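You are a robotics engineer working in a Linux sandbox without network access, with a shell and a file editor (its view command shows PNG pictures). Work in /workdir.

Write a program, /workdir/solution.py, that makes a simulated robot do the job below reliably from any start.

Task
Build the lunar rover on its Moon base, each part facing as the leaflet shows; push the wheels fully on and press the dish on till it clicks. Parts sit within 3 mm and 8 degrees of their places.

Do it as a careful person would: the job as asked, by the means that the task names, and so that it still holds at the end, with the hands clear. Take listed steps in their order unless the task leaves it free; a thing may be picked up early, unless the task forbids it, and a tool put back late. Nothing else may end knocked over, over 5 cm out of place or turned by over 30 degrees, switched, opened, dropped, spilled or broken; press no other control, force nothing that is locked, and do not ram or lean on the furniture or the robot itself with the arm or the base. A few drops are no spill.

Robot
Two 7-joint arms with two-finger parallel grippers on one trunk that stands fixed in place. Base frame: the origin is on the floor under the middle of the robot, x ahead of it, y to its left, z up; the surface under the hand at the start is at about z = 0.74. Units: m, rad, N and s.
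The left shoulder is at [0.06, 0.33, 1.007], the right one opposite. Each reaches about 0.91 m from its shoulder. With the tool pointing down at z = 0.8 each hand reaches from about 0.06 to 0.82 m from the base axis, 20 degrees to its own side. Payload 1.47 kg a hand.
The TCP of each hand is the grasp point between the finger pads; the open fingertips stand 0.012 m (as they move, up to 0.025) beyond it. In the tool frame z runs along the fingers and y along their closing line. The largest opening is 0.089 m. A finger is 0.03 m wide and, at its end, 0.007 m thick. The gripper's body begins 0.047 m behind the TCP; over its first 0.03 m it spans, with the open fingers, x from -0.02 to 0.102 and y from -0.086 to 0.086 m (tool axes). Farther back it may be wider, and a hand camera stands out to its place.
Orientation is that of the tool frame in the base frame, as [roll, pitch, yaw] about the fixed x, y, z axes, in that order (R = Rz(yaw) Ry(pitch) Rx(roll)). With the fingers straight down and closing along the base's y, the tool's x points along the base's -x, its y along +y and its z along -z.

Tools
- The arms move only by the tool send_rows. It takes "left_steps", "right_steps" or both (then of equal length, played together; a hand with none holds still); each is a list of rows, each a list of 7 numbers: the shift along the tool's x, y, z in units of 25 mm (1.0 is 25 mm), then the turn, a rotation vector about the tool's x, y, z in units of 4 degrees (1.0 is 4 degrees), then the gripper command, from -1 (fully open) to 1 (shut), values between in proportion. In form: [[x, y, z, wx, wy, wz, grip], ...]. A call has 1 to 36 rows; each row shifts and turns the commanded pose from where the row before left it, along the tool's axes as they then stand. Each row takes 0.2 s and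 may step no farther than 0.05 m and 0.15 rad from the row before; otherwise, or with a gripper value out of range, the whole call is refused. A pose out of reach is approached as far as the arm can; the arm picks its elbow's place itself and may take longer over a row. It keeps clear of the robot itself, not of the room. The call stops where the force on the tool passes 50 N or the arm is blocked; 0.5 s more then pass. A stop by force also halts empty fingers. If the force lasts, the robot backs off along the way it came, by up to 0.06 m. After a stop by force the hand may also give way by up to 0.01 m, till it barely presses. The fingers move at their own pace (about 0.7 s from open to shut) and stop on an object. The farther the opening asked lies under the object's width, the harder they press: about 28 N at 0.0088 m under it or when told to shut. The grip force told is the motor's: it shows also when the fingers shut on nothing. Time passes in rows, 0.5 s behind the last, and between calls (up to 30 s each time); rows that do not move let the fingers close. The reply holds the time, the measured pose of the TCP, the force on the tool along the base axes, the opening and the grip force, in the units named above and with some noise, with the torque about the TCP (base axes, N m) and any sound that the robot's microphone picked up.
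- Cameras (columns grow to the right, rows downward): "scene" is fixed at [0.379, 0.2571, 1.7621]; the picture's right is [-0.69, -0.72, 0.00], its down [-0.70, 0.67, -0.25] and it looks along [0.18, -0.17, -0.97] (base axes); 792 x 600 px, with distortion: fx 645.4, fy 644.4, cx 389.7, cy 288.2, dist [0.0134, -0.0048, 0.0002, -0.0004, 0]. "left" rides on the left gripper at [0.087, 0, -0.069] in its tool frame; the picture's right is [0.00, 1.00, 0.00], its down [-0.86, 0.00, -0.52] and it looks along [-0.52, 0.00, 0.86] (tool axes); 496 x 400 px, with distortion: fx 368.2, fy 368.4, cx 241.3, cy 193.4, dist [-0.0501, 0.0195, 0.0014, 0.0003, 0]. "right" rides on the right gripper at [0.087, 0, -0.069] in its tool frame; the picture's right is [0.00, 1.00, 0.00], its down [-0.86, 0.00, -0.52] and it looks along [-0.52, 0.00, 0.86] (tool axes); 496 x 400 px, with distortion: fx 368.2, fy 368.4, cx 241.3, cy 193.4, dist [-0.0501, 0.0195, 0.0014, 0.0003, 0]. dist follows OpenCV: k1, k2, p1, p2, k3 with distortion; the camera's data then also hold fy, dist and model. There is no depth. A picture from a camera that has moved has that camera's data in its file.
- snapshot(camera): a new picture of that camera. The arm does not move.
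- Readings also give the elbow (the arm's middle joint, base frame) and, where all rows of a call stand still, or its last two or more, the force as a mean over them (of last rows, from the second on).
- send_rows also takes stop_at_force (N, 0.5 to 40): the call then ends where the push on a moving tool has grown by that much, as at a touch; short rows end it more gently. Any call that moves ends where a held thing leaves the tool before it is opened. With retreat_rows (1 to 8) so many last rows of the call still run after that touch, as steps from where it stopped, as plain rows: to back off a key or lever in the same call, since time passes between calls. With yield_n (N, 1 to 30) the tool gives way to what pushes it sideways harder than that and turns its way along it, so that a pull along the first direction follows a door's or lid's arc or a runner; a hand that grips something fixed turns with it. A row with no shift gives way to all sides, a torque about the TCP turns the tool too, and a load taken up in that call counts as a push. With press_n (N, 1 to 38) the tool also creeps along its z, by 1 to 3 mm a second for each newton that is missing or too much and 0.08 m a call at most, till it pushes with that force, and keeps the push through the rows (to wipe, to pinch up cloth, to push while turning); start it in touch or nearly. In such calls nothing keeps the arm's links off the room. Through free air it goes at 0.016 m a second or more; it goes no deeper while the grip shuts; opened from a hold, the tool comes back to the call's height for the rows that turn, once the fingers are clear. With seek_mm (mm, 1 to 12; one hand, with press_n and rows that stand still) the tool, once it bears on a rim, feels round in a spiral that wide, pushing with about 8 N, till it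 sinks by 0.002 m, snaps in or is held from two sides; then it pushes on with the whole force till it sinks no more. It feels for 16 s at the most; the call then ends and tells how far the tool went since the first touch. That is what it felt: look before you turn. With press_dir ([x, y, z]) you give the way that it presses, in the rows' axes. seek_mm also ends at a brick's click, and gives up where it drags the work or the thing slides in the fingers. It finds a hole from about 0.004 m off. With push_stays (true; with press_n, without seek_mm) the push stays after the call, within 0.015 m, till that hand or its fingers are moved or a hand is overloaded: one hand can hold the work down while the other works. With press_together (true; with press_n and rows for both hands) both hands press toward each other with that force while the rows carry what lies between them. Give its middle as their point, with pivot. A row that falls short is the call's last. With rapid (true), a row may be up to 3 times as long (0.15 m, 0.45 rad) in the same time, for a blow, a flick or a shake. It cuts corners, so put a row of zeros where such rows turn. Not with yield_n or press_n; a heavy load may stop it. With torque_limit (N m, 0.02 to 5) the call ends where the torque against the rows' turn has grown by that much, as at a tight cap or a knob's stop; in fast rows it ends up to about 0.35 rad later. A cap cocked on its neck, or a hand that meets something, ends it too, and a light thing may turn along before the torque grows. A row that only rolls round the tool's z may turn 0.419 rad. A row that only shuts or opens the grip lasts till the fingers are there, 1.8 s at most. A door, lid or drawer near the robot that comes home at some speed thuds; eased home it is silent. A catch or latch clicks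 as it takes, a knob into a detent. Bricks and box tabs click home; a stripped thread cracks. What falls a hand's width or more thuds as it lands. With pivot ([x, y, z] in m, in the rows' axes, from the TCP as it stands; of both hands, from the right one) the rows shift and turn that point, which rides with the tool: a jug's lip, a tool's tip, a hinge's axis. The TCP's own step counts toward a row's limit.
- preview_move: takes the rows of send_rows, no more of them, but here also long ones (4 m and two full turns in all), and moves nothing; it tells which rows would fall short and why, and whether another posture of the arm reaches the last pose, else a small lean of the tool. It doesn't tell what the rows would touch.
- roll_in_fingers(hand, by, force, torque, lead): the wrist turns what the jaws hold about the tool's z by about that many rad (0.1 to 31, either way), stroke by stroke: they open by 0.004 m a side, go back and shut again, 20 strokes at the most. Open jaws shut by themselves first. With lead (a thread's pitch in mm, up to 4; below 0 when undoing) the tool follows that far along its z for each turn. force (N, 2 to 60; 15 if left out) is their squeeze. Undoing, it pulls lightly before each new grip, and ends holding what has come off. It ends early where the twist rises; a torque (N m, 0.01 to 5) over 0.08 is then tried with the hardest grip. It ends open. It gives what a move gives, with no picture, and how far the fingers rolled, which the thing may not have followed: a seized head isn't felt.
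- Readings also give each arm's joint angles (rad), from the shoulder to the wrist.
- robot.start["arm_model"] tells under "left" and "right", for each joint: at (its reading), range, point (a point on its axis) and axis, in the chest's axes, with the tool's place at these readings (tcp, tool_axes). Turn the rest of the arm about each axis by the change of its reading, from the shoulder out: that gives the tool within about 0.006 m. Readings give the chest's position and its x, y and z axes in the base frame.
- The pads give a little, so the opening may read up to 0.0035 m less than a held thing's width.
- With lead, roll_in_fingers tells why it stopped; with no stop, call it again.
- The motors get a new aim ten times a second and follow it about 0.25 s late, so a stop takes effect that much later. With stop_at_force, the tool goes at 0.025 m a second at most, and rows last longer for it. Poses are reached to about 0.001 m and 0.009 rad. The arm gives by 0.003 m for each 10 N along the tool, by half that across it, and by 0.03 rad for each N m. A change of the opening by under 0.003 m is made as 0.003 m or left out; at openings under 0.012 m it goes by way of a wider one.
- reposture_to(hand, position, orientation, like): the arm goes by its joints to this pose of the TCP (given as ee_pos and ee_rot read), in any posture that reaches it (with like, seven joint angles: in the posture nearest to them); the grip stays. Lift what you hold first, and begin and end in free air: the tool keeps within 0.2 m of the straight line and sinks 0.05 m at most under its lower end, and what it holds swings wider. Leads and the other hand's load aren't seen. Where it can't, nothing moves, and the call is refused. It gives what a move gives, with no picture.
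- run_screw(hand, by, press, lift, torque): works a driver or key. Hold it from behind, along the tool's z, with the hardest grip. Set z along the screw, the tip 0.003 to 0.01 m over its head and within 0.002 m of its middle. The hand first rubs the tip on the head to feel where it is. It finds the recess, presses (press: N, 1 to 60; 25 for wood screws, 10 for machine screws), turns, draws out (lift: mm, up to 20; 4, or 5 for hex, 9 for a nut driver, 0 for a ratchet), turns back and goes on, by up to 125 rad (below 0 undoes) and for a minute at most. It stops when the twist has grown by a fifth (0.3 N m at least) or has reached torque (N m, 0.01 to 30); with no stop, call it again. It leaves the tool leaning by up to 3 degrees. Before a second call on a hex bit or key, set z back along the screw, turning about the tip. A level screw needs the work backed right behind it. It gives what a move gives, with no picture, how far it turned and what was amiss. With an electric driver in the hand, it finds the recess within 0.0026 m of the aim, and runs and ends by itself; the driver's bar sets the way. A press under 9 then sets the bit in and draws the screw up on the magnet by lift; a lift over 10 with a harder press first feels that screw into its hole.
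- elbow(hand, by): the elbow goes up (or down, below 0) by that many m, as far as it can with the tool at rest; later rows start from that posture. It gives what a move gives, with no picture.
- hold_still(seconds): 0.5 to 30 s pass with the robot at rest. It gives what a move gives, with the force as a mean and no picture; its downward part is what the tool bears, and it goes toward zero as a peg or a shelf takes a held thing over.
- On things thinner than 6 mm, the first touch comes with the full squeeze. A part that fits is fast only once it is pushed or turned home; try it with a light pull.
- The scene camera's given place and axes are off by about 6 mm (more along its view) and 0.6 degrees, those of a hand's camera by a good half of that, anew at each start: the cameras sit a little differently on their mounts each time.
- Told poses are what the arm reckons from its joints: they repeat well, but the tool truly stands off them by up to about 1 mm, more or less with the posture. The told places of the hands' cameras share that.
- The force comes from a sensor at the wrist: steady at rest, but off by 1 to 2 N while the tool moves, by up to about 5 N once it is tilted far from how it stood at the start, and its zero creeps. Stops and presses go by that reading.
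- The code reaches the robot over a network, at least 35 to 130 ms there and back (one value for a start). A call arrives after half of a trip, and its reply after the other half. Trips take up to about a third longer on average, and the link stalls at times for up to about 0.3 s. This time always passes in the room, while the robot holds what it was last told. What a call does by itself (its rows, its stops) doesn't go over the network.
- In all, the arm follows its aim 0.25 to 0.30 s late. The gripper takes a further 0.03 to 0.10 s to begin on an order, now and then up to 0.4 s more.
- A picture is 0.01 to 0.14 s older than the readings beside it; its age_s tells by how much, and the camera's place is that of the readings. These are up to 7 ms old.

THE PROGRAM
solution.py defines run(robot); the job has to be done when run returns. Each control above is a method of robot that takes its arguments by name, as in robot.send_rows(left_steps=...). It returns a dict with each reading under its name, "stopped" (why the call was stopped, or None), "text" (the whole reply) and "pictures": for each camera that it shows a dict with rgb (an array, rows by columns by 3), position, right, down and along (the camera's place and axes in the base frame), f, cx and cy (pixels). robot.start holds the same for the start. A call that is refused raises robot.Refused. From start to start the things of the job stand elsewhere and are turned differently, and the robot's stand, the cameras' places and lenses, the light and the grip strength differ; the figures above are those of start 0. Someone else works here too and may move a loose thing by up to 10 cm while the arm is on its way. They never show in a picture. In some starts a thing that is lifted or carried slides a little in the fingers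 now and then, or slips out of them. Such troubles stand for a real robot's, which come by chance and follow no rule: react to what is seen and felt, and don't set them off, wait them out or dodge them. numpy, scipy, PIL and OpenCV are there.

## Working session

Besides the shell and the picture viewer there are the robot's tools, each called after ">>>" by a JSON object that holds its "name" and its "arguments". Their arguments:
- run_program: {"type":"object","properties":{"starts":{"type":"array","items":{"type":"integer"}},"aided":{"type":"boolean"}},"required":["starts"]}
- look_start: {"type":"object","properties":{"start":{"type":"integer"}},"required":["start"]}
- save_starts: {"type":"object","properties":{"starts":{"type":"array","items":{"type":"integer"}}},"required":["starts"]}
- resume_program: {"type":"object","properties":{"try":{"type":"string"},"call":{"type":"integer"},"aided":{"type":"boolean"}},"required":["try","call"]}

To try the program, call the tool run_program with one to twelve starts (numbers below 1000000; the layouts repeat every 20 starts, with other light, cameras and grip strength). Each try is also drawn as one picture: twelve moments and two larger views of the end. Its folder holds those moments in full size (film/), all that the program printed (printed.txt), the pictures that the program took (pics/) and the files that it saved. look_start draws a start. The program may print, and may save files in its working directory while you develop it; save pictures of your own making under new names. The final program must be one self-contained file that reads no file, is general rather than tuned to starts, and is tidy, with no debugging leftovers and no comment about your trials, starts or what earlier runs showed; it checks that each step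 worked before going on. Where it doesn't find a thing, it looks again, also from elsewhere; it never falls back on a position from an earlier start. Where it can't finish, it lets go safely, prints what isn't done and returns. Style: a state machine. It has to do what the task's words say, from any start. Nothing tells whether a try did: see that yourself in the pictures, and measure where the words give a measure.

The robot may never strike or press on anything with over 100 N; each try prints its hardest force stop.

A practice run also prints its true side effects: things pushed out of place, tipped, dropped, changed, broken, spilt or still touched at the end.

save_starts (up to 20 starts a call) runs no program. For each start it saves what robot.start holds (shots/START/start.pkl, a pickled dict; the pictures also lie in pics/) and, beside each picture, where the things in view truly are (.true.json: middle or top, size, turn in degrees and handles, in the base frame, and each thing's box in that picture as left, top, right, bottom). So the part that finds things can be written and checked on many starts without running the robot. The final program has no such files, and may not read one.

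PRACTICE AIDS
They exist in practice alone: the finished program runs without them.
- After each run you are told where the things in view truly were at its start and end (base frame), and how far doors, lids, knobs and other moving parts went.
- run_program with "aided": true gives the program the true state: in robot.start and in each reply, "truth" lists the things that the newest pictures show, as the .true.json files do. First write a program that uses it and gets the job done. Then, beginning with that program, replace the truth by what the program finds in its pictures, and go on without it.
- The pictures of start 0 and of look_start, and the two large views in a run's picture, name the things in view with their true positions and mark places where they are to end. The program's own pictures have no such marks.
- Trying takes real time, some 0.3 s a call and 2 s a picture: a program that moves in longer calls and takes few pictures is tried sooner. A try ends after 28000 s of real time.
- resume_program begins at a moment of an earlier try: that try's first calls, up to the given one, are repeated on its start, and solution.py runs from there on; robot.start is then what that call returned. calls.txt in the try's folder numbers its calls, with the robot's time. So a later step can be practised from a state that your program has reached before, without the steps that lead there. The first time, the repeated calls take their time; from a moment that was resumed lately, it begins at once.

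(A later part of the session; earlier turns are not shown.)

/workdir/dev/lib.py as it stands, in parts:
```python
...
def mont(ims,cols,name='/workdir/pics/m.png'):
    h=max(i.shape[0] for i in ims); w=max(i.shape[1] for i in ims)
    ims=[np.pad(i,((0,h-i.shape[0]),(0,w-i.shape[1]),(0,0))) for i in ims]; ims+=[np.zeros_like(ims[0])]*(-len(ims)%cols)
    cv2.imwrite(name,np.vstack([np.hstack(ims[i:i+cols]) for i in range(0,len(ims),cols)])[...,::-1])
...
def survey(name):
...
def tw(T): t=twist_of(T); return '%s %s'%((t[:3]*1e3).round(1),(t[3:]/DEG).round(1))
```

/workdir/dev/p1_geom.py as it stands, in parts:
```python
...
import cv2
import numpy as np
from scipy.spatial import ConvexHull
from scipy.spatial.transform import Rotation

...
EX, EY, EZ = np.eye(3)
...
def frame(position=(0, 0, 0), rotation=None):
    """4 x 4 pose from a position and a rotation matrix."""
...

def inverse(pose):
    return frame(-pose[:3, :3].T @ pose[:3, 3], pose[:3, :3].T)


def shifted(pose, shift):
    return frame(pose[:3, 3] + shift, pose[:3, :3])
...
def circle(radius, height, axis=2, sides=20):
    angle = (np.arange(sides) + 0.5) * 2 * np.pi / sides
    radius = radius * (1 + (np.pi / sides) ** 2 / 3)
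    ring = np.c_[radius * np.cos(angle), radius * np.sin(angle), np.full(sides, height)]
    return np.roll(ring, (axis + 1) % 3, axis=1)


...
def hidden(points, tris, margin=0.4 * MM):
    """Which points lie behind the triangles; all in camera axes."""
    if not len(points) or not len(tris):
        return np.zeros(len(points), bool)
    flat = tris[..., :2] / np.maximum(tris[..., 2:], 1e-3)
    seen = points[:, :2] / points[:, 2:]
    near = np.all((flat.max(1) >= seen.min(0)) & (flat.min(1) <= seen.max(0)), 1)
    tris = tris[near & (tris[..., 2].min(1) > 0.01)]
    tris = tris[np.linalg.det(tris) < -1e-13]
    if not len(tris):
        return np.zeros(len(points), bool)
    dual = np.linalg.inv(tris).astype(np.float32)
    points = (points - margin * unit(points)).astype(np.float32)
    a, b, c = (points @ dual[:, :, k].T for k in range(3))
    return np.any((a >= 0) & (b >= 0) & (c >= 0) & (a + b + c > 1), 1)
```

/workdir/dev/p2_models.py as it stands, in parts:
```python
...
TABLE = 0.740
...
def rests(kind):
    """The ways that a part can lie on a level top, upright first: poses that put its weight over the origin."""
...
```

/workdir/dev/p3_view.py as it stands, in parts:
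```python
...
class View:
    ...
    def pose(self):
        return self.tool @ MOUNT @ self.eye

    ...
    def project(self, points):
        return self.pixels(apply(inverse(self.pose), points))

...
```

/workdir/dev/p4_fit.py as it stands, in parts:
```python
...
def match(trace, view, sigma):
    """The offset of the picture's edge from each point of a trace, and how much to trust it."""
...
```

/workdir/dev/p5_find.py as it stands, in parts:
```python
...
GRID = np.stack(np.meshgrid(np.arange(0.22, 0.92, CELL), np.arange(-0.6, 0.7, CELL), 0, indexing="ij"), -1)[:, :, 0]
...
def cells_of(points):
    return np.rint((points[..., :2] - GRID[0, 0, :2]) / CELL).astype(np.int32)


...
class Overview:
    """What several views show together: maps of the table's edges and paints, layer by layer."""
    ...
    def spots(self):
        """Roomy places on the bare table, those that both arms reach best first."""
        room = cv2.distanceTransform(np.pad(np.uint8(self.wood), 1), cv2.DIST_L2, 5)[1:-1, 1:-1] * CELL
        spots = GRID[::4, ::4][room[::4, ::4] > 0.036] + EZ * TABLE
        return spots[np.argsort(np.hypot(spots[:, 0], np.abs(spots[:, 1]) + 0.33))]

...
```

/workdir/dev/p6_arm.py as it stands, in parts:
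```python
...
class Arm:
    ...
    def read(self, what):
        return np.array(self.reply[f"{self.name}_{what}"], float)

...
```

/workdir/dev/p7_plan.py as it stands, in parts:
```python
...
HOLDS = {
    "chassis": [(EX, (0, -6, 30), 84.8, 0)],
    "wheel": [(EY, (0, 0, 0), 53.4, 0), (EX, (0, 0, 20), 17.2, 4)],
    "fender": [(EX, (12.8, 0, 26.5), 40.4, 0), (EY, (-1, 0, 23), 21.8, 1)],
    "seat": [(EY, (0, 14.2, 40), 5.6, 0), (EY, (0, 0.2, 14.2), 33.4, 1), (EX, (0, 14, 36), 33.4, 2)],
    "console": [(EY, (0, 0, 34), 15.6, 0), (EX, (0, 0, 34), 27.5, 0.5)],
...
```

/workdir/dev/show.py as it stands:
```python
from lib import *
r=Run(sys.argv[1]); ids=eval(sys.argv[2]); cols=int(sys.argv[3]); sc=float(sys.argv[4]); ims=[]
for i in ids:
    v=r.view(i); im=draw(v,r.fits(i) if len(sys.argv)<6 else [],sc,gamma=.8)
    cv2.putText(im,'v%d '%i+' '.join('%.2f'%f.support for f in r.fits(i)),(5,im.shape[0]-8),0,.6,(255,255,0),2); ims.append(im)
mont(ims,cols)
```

View /workdir/pics/m.png

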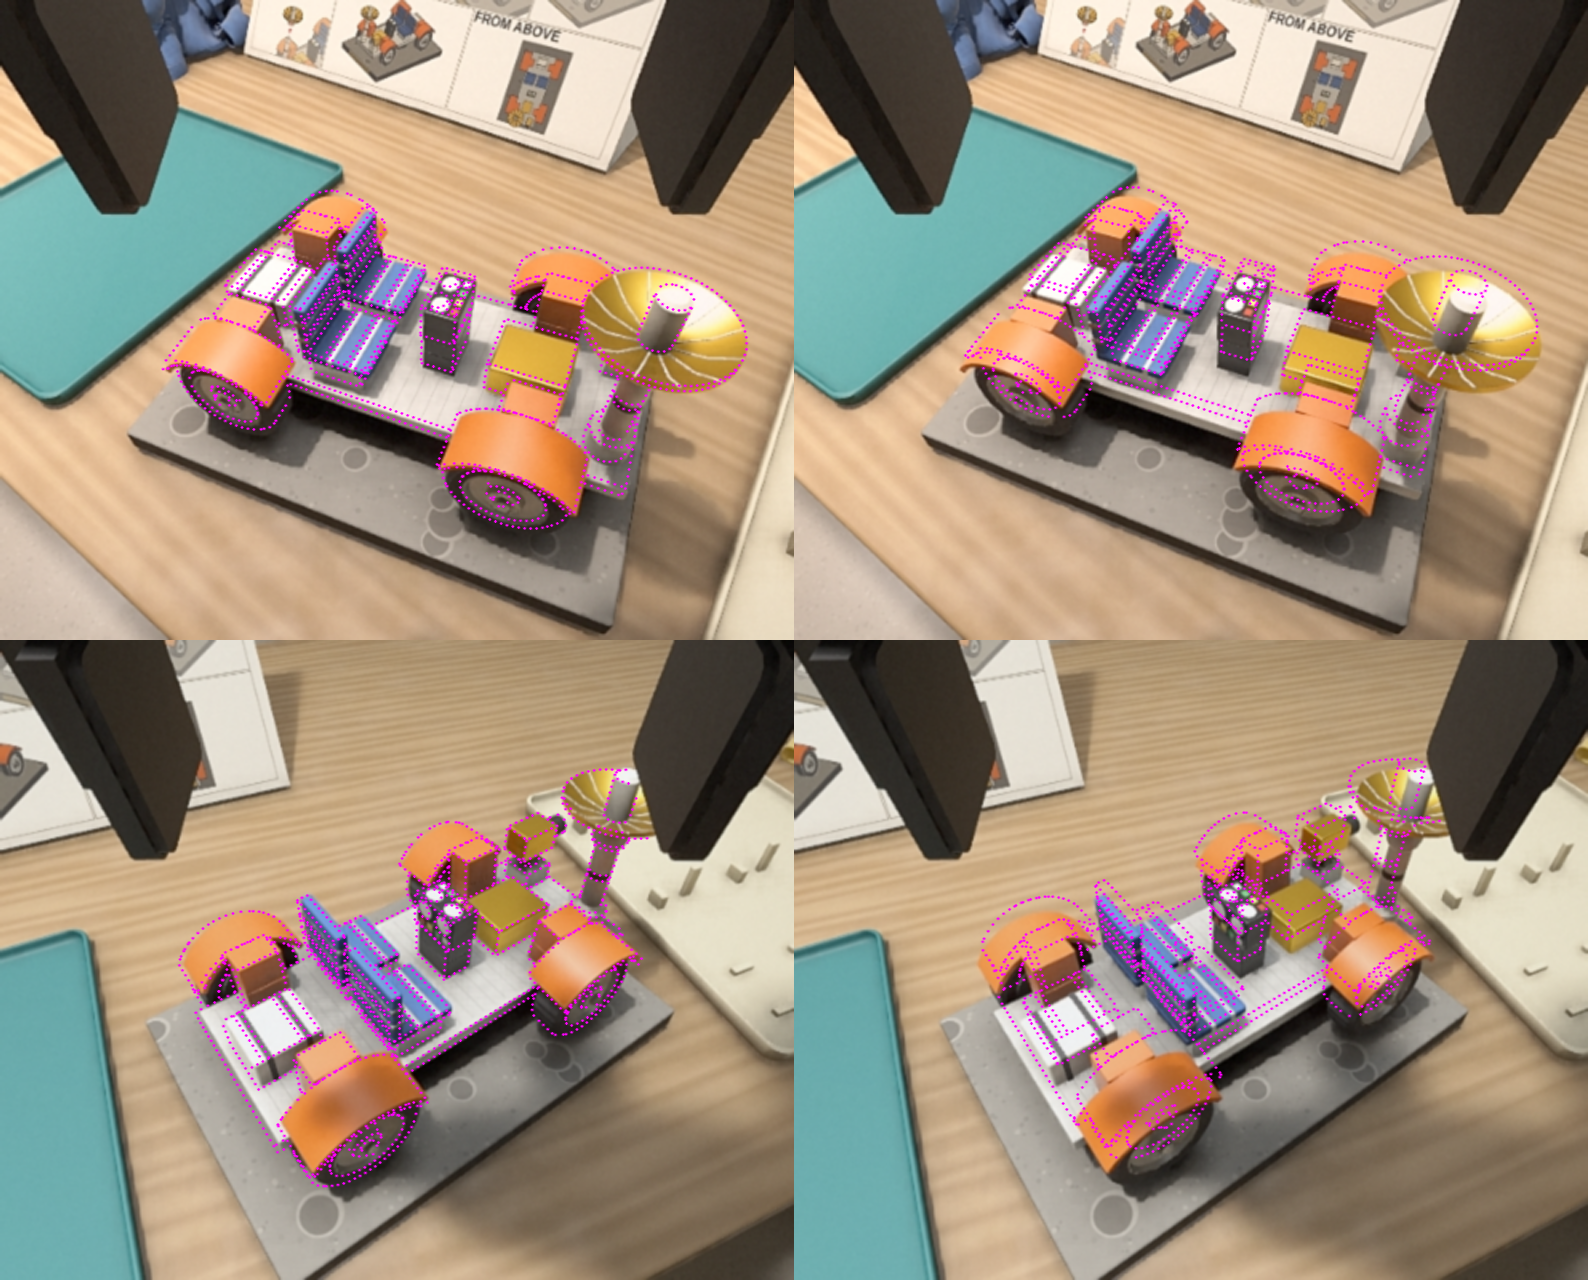

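```bash
cd /workdir/dev; python3 - <<'P'
s=open('p1_geom.py').read()
s=s.replace("""def inverse(pose):
    return frame(-pose[:3, :3].T @ pose[:3, 3], pose[:3, :3].T)


""","")
s=s.replace("import numpy as np\nfrom scipy.spatial import","import numpy as np\nfrom numpy.linalg import inv as inverse\nfrom scipy.spatial import")
s=s.replace("dual = np.linalg.inv(tris)","dual = inverse(tris)")
open('p1_geom.py','w').write(s)
P
python3 show.py 017_start213 "[47,51,60,61,78,79]" 3 1.1; awk '/APPROACH camera/{f=1} f' ../runs/017_start205/dev.txt | cut -c1-200 | head -30; grep -n -B12 "CHOOSE camera" ../runs/017_start205/dev.txt | head -5;  grep -n "SET_DOWN\|PUT_AS" ../runs/017_start205/dev.txt
```

```text
#460 t0 r1017 APPROACH camera left [755. 340. 744.] cost 2.3 w15 lean 10/10 roll 192/316
   v96 closer camera score 0.59 moved [-0.9  0.5  0. ] [-0.  -0.   0.5]
#463 t0 r1022 GRASP camera 
   v97 grasp sup 0.69 moved [-0.  -0.1  0. ] [ 0. -0.  0.]
#470 t0 r1032 CARRY camera 
#471 t920 r1037 ALIGN camera 
   v98 measure_held sup 0.78 moved [ 0.3 -0.  -0.2] [-0.1  0.1  0.1]
#476 t930 r1048 SET_DOWN camera 
   #478 t934 l 1  [0.42, 0.0008, 0.7845] F [-1.1, -0.6, 0.0] o 0.0241  {'heard': 'thud, thud'}
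   v99 closer camera score 0.16 moved [11.4 24.  -6.2] [-1.2 -4.8  0.5]
#482 t0 r1055 SURVEY camera 
   base [670.1 124.  740. ] [ 0.   0.  78.6] dish(664,-266,760) came(710,119,808) mast(745,-247,777)
#508 t0 r1103 CHOOSE camera 
!! SETBACK no way to bring it
#508 t0 r1120 SURVEY camera 
   base [670.2 124.1 740. ] [ 0.   0.  78.6] dish(664,-266,760) came(630,110,808) mast(746,-248,777)
#534 t0 r1182 CHOOSE camera 
#534 t0 r1182 APPROACH camera left [630. 114. 789.] cost 21.7 w15 lean 30/30 roll 97/185
   v116 closer camera score 0.19 moved [ 4.1 -9.3 -0. ] [ -0.1   0.  170. ]
!! SETBACK not where it was
#538 t0 r1197 SURVEY camera 
   base [670.2 123.7 740. ] [ 0.   0.  78.7] dish(664,-266,760) came(633,153,808) mast(746,-247,777)
#563 t0 r1236 CHOOSE camera 
!! SETBACK no way to bring it
#563 t0 r1259 SURVEY camera 
   base [670.3 124.2 740. ] [ 0.   0.  78.6] dish(664,-266,760) came(789,-385,763) mast(746,-247,777)
#589 t0 r1317 CHOOSE camera 
#589 t0 r1318 APPROACH camera right [ 791. -388.  744.] cost 6.3 w34 lean 10/10 roll 325/216
   v133 closer camera score 0.11 moved [ 6.5 16.9  0. ] [1.9 0.7 8.3]
!! SETBACK not where it was
271-#460 t0 r1017 APPROACH camera left [755. 340. 744.] cost 2.3 w15 lean 10/10 roll 192/316
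272-   v96 closer camera score 0.59 moved [-0.9  0.5  0. ] [-0.  -0.   0.5]
273-#463 t0 r1022 GRASP camera 
274-   v97 grasp sup 0.69 moved [-0.  -0.1  0. ] [ 0. -0.  0.]
275-#470 t0 r1032 CARRY camera 
159:#254 t485 r563 SET_DOWN fender 
189:#327 t641 r718 SET_DOWN fender 
278:#476 t930 r1048 SET_DOWN camera 
```

View /workdir/pics/m.png

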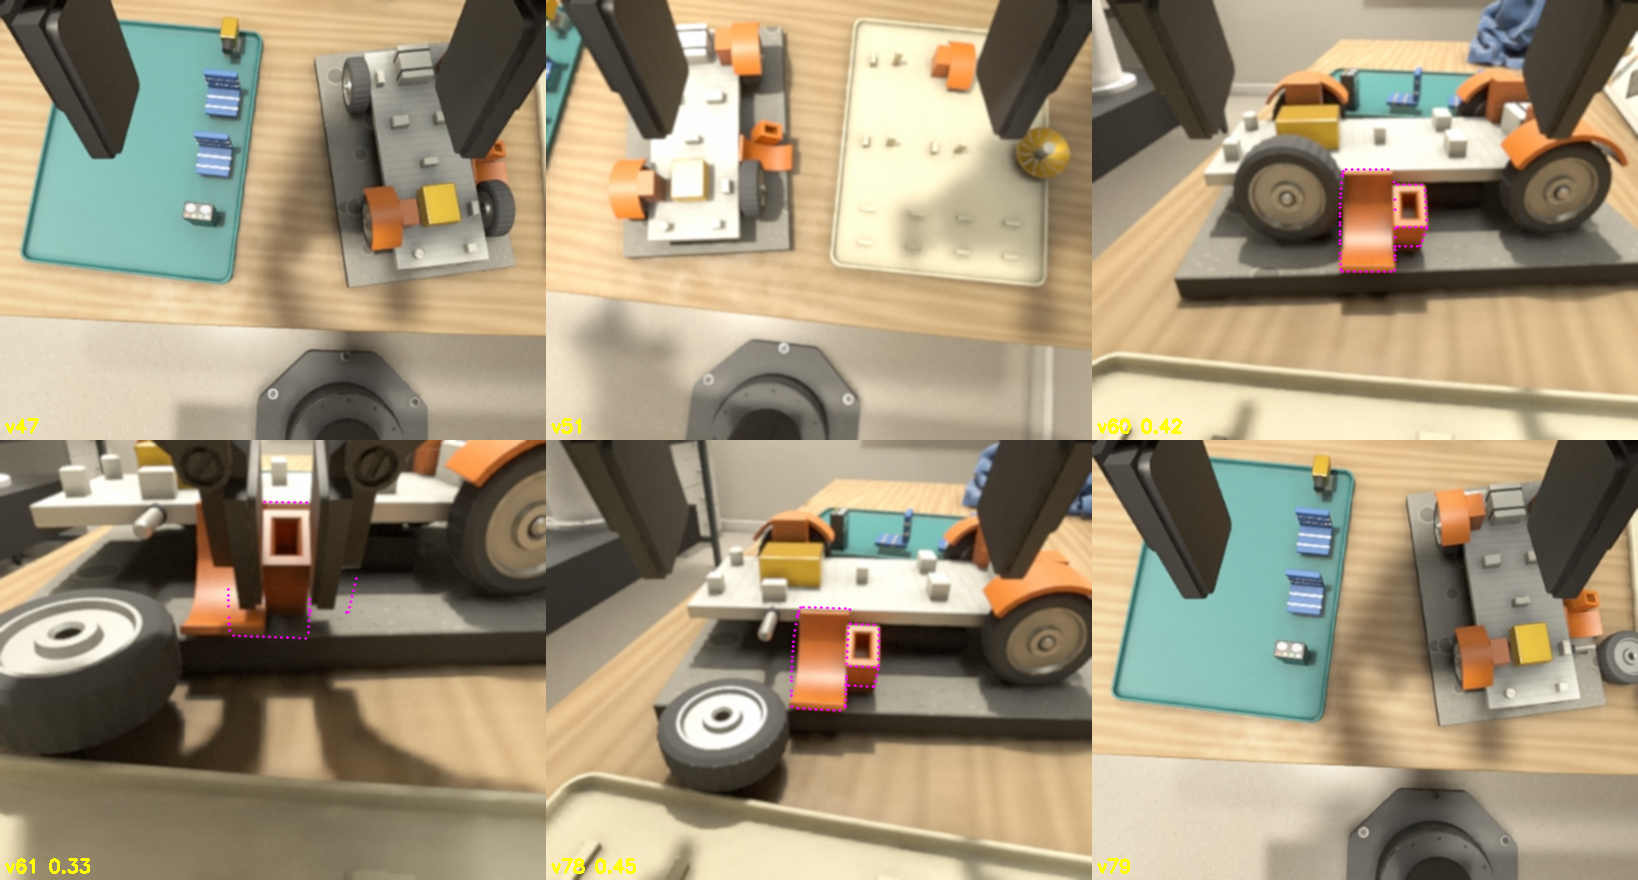

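```bash
cd /workdir/dev; grep -n -A3 "SET_DOWN fender" ../runs/017_start205/dev.txt | cut -c1-200; cat > t_w.py <<'P'
from lib import *
ims=[]
for n in sys.argv[1:]:
    V,T=survey(n); o=Overview(V)
    tot=0;w=0
    for v in V:
        px=v.project(GRID+EZ*TABLE).astype(np.float32); m=cv2.remap(v.free,px,None,cv2.INTER_LINEAR); tot=tot+cv2.remap(v.rgb,px,None,cv2.INTER_LINEAR)*m[...,None]; w=w+m[...,None]
    im=(tot/(w+1e-3)).astype(np.uint8)
    c=cv2.findContours(np.uint8(o.wood),cv2.RETR_LIST,cv2.CHAIN_APPROX_NONE)[0]; cv2.drawContours(im,c,-1,(255,0,0),1)
    for s in o.spots(): cv2.circle(im,tuple(int(x) for x in cells_of(s)[::-1]),1,(0,0,255),-1)
    ims.append(np.ascontiguousarray(im[::-1,::-1]))
mont(ims,3)
P
python3 t_w.py 017_start205 017_start213 017_start219 015_start107 015_start109 015_start100
```

```text
159:#254 t485 r563 SET_DOWN fender 
160-   #255 t488 r 12 {'stop_at_force': 2} [0.4555, 0.0102, 0.7763] F [-0.2, 0.3, -0.3] o 0.0403 stopped in row 12 (right hand): force 
161-   v48 closer fender score 0.23 moved [10.3 -0.9 -0. ] [ 0.  -0.   8.6]
162-#260 t0 r572 SURVEY fender 
--
189:#327 t641 r718 SET_DOWN fender 
190-   #328 t644 r 11 {'stop_at_force': 2} [0.4466, -0.0515, 0.7799] F [-0.1, 0.3, -0.4] o 0.0403 stopped in row 11 (right hand): force 
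191-   v65 closer fender score 0.26 moved [10.7 -0.4 -0. ] [0.  0.  5.8]
192-#333 t0 r726 CHOOSE fender 
```

View /workdir/pics/m.png

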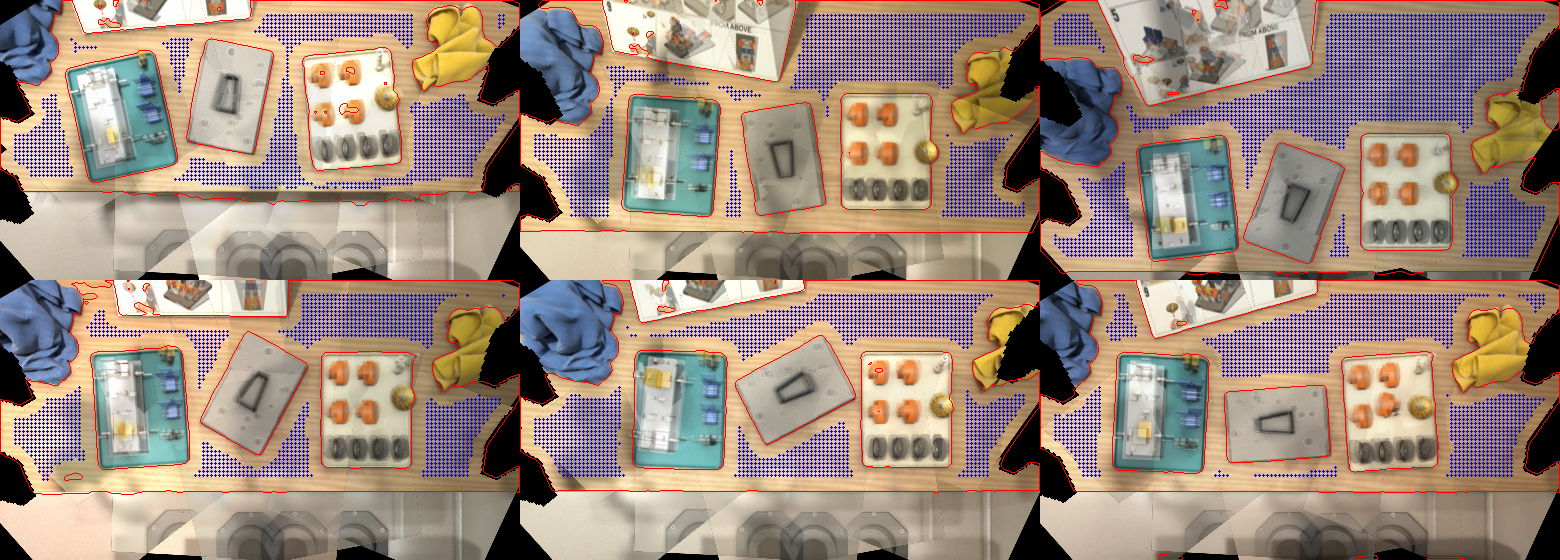

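```bash
cd /workdir/dev; python3 show.py 017_start205 "[47,48,57,65,66,67]" 3 1.1; sed -n 150,200p ../runs/017_start205/dev.txt | cut -c1-170; python3 - <<'P'
from lib import *
for k in HOLDS: print(k,[tw(r) for r in rests(k)])
P
```

```text
   judge fender short 1.1 aside 0.7 turn 4.7 sup 0.75 True
#238 t0 r533 CHOOSE fender 
#238 t0 r535 APPROACH fender right [ 727. -159.  744.] cost 1.1 w40 lean 0/0 roll 188/131
   v45 closer fender score 0.77 moved [-0.5  0.7  0. ] [ 0.  0. -0.]
#241 t0 r539 GRASP fender 
   v46 grasp sup 0.71 moved [0.  0.  0.1] [ 0.  -0.   0.2]
#247 t0 r547 CARRY fender 
#248 t475 r552 ALIGN fender 
   v47 measure_held sup 0.73 moved [ 0.1 -0.  -0.1] [-0.2 -0.1 -0. ]
#254 t485 r563 SET_DOWN fender 
   #255 t488 r 12 {'stop_at_force': 2} [0.4555, 0.0102, 0.7763] F [-0.2, 0.3, -0.3] o 0.0403 stopped in row 12 (right hand): force 
   v48 closer fender score 0.23 moved [10.3 -0.9 -0. ] [ 0.  -0.   8.6]
#260 t0 r572 SURVEY fender 
   base [669.8 124.2 740. ] [ 0.   0.  78.4] fend(720,-99,758) fend(462,9,751)! seat(626,312,767) seat(689,326,767) dish(664,-266,760) came(752,339,763) cons(566,302,765)
#286 t0 r625 CHOOSE fender 
#286 t0 r626 APPROACH fender left [444.   9. 743.] cost 15.3 w40 lean 23/0 roll 120/183
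   v57 closer fender score 0.80 moved [ 0.9 -0.   0.4] [-0.1 -0.   0.3]
#290 t0 r644 GRASP fender 
   v58 grasp sup 0.73 moved [-0.  0.  0.] [ 0.  -0.1 -0.2]
#297 t0 r653 CARRY fender 
#298 t588 r658 ALIGN fender 
   v59 measure_held sup 0.77 moved [ 0.1  0.2 -0. ] [ 0.6  0.  -0. ]
   v59 find_rover sup 0.61 moved [-0.1  0.5  0.2] [ 0.2  0.  -0.3]
   v60 measure_held sup 0.75 moved [0.1 0.2 0. ] [0.5 0.1 0. ]
   v60 find_rover sup 0.62 moved [ 0.3 -0.3  0.2] [0.1 0.1 0. ]
#305 t598 r672 INSERT fender 
   #307 t603 l 1  [0.7397, 0.157, 0.836] F [-1.1, 0.2, 1.8] o 0.0403  
#307 t603 r682 RELEASE fender off [ 0.2 -0.5  1. ] [0.1 0.2 0.1]
   v61 find_rover sup 0.64 moved [-0.   0.1  0.3] [0.2 0.2 0.2]
   v61 release sup 0.73 moved [-0.6 -0.9  0.7] [ 0.1 -1.4  0.3]
   judge fender short 1.1 aside 1.3 turn 3.1 sup 0.73 True
#312 t0 r688 CHOOSE fender 
#312 t0 r689 APPROACH fender right [719. -86. 744.] cost 2.3 w40 lean 10/10 roll 195/122
   v62 closer fender score 0.75 moved [-0.2  0.9 -0. ] [ 0.  -0.   0.3]
#316 t0 r697 GRASP fender 
   v63 grasp sup 0.78 moved [-0.1  0.1  0.1] [-0.   0.   0.3]
#322 t0 r706 CARRY fender 
#323 t635 r711 ALIGN fender 
   v64 measure_held sup 0.70 moved [ 0.2  0.1 -0.1] [ 0.2  0.  -0. ]
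#327 t641 r718 SET_DOWN fender 
   #328 t644 r 11 {'stop_at_force': 2} [0.4466, -0.0515, 0.7799] F [-0.1, 0.3, -0.4] o 0.0403 stopped in row 11 (right hand): force 
   v65 closer fender score 0.26 moved [10.7 -0.4 -0. ] [0.  0.  5.8]
#333 t0 r726 CHOOSE fender 
#333 t0 r726 APPROACH fender left [445. -50. 740.] cost 5.9 w40 lean 0/0 roll 139/183
   v66 closer fender score 0.28 moved [ 1.8 -0.7  0.6] [ -1.   -0.3 -15.9]
#337 t0 r734 CHOOSE fender 
#337 t0 r734 APPROACH fender left [446. -50. 741.] cost 6.0 w40 lean 1/0 roll 123/183
   v67 closer fender score 0.25 moved [-1.6  0.7  0.1] [-0.  0. -2.]
!! SETBACK not where it was
#340 t0 r738 SURVEY fender 
   base [669.8 123.7 740. ] [ 0.   0.  78.4] fend(454,-51,751)! seat(689,326,767) seat(625,312,767) dish(664,-266,760) came(752,339,763) cons(566,302,765) mast(746,-247,7
chassis ['[0.  3.4 0. ] [ 0.   0.  -0.6]']
wheel ['[ 0.   0.  26.8] [ 0.   0.  -0.6]', '[0.  0.  8.6] [-69.3 -69.3 -69.3]']
fender ['[-6.8  0.1  0. ] [ 0.   0.  -0.6]', '[-12.8   0.1   2.9] [ 0.1 23.1 -0.6]', '[-6.7  9.8  6.4] [35.9 -0.1 -0.4]', '[-6.9 -9.7  6.4] [-35.9   0.1  -0.4]', '[-4.4 16.7 12.7] [ 83.8 -38.7  38.7]', '[ -4.4 -16.7  12.7] [-83.8 -38.7 -38.7]', '[ -0.  -16.7   7.4] [-69.3 -69.3 -69.3]', '[-0.  16.7 33. ] [ 69.3  69.3 -69.3]', '[-6.8 -0.1 28.3] [180.    0.9   0. ]']
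seat ['[-0.  -3.8  0. ] [ 0.   0.  -0.6]', '[ -0.  -15.1  12.4] [-72.4   0.1  -0.1]', '[ 0.  13.  12.5] [73.7 -0.1 -0.1]', '[ -0.  -14.7  16.5] [-88.7   0.   -0. ]', '[-0.  14.6 16.5] [90.  0. -0.]', '[-3.8 14.6 16.7] [ 69.3  69.3 -69.3]', '[ -3.8 -14.6  16.8] [-69.3 -69.3 -69.3]', '[-0.1 13.1 23.2] [134.3   0.5   0.2]']
console ['[0. 0. 0.] [ 0.   0.  -0.6]', '[-21.    2.5  11.8] [ 5.  85.1 -5.5]', '[21.  -2.5 11.8] [ -5.  -85.1  -5.5]', '[ 0.  21.2  7.9] [90.  0. -0.]', '[  0.  -21.2   7.9] [-90.  -0.  -0.]', '[ 0.  0. 41.] [180.    0.9   0. ]']
camera ['[0.  0.5 0. ] [ 0.   0.  -0.6]', '[ 0.1 19.   8.1] [64.2 -0.1 -0.2]', '[ 2.4 19.7 10.9] [ 68.5 -17.2  11.6]', '[-2.2 19.7 10.9] [ 68.6  17.  -12. ]', '[ -0.  -20.3   8.8] [-78.    0.1  -0.1]', '[-20.3  -4.7   9.5] [-124.2  -12.7 -118.3]', '[20.5  3.7  9.5] [ 124.2   12.7 -118.3]', '[ 0.  -0.5 37.4] [180.    0.9   0. ]']
mast ['[-0.  0.  0.] [ 0.   0.  -0.6]', '[-1.2 25.8  9.8] [ 85.6 -41.2  43.6]', '[-0.  -0.  65.2] [180.    0.9   0. ]']
dish ['[ 0. -0.  0.] [ 0.   0.  -0.6]', '[ 6.9 -7.3  6.2] [-29.5 -33.8  -9.8]', '[ 6.8  1.5 31.4] [168.9   3.1 -43.5]', '[ 0.   0.  32.6] [180.    0.9   0. ]']
```

View /workdir/pics/m.png

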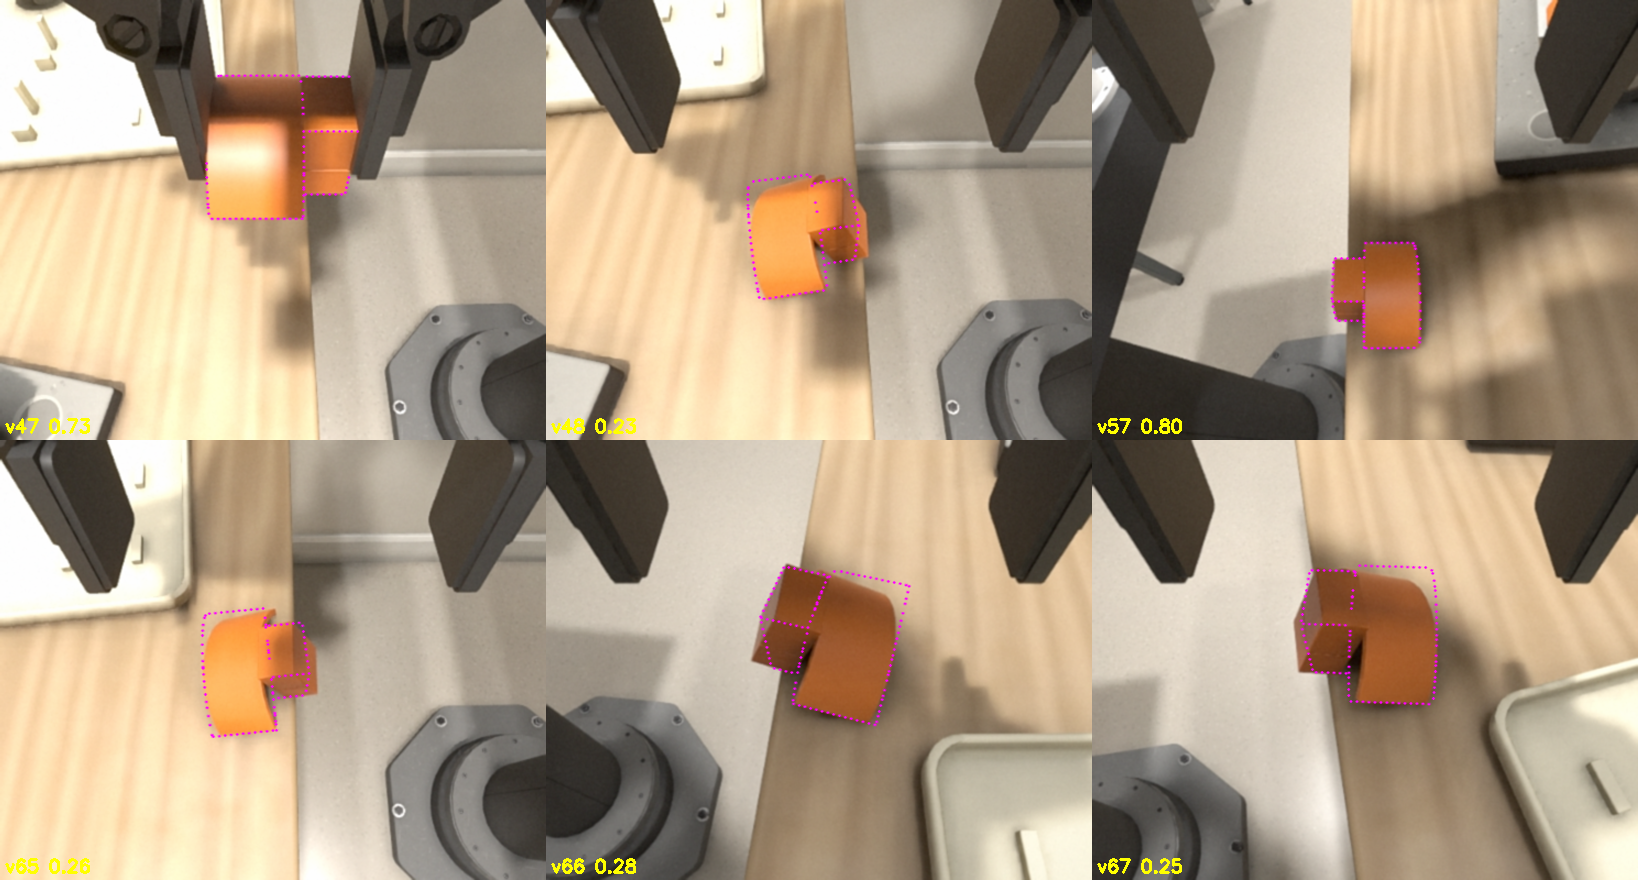

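```bash
cd /workdir/dev; cat > stats.py <<'P'
import sys,re,glob,collections,numpy as np
S=collections.defaultdict(list)
for pat in sys.argv[1:]:
  for f in sorted(glob.glob(f'/workdir/runs/{pat}*/dev.txt')):
    kind=state=''
    for l in open(f):
        m=re.match(r'#\d+ t\d+ r\d+ (\w+) (\w+)',l)
        if m: state,kind=m.groups(); continue
        m=re.match(r'\s+v\d+ closer (\w+) score ([\d.]+)',l)
        if m: S['closer',m[1]].append(float(m[2])); continue
        m=re.match(r'\s+v\d+ (\w+) sup ([\d.]+)',l)
        if m: S[m[1],kind if m[1]!='find_rover' else state].append(float(m[2])); continue
        m=re.match(r'\s+v\[.*\] inplace (\w+) sup ([\d.]+) shown ([\d.]+)',l)
        if m and float(m[3])>.2: S['inplace',m[1]].append(float(m[2]))
last=None
for k in sorted(S):
    v=np.sort(S[k])
    if k[0]!=last: print('\n'+k[0]+':',end=' '); last=k[0]
    print('%s(%d) %s..%.2f'%(k[1][:6],len(v),'/'.join('%.2f'%x for x in v[:2]),np.median(v)),end='; ')
print()
P
python3 stats.py 017; grep -h "judge" ../runs/017*/dev.txt | grep True | awk '{k=$2; n[k]++; s=sqrt($4*$4+$6*$6); if(s>m[k])m[k]=s; if($8>t[k])t[k]=$8} END{for(k in n)print k,n[k],m[k],t[k]}'; grep -c "^#.*INSERT" ../runs/017*/dev.txt; grep -h -i "snap\|heard" ../runs/017*/dev.txt | cut -c1-150
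```

```text
closer: camera(10) 0.11/0.15..0.22; chassi(4) 0.66/0.68..0.69; consol(3) 0.70/0.71..0.71; dish(2) 0.63/0.70..0.67; fender(28) 0.07/0.23..0.73; mast(2) 0.25/0.34..0.30; seat(6) 0.42/0.43..0.45; wheel(16) 0.66/0.66..0.73; 
find_rover: ALIGN(92) 0.50/0.53..0.67; INSPEC(44) 0.60/0.61..0.68; PRESS(4) 0.55/0.56..0.58; RELEAS(46) 0.55/0.55..0.69; 
grasp: camera(3) 0.61/0.65..0.65; chassi(4) 0.61/0.63..0.63; consol(3) 0.65/0.65..0.65; dish(2) 0.67/0.74..0.71; fender(22) 0.33/0.40..0.72; mast(2) 0.62/0.67..0.65; seat(6) 0.49/0.51..0.56; wheel(16) 0.53/0.53..0.67; 
inplace: camera(22) 0.54/0.55..0.61; consol(22) 0.57/0.58..0.59; dish(22) 0.52/0.52..0.57; fender(88) 0.37/0.37..0.54; mast(22) 0.42/0.46..0.53; seat(44) 0.58/0.58..0.62; wheel(60) 0.32/0.34..0.57; 
measure_held: camera(5) 0.60/0.64..0.69; chassi(8) 0.60/0.61..0.62; consol(6) 0.64/0.68..0.72; dish(4) 0.71/0.71..0.72; fender(32) 0.68/0.70..0.77; mast(4) 0.56/0.57..0.63; seat(12) 0.58/0.61..0.65; wheel(32) 0.53/0.54..0.69; 
measure_host: chassi(16) 0.40/0.40..0.53; dish(4) 0.64/0.64..0.65; 
release: camera(2) 0.66/0.76..0.71; chassi(4) 0.65/0.70..0.70; consol(3) 0.81/0.83..0.83; dish(2) 0.75/0.77..0.76; fender(15) 0.70/0.71..0.75; mast(2) 0.64/0.70..0.67; seat(6) 0.64/0.70..0.72; wheel(16) 0.65/0.66..0.77; 
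camera 2 0.728011 0.9
dish 10 2.18403 1.5
wheel 33 1.9105 3.2
seat 24 1.61245 2.4
console 14 1.97231 2.2
mast 2 0.67082 0.4
fender 31 2.5 4.7
chassis 4 1.72627 0.3
../runs/017_start202/dev.txt:15
../runs/017_start205/dev.txt:12
../runs/017_start213/dev.txt:8
../runs/017_start219/dev.txt:15
   #509 t881 l 1  [0.4931, 0.1478, 0.8326] F [-2.4, 0.5, 11.5] o 0.0  {'heard': 'snap'}
   push [[-2.5, 1.6, 11.4], [-1.4, -0.2, 14.4]] [np.float64(832.6), np.float64(906.1)] snap 
   #478 t934 l 1  [0.42, 0.0008, 0.7845] F [-1.1, -0.6, 0.0] o 0.0241  {'heard': 'thud, thud'}
   #488 t791 l 1  [0.3264, 0.1151, 0.9067] F [-1.6, 0.4, 21.3] o 0.0  {'heard': 'snap'}
   push [[-2.5, -2.3, 16.0], [-1.8, 1.0, 21.5]] [np.float64(832.2), np.float64(906.7)] snap 
```

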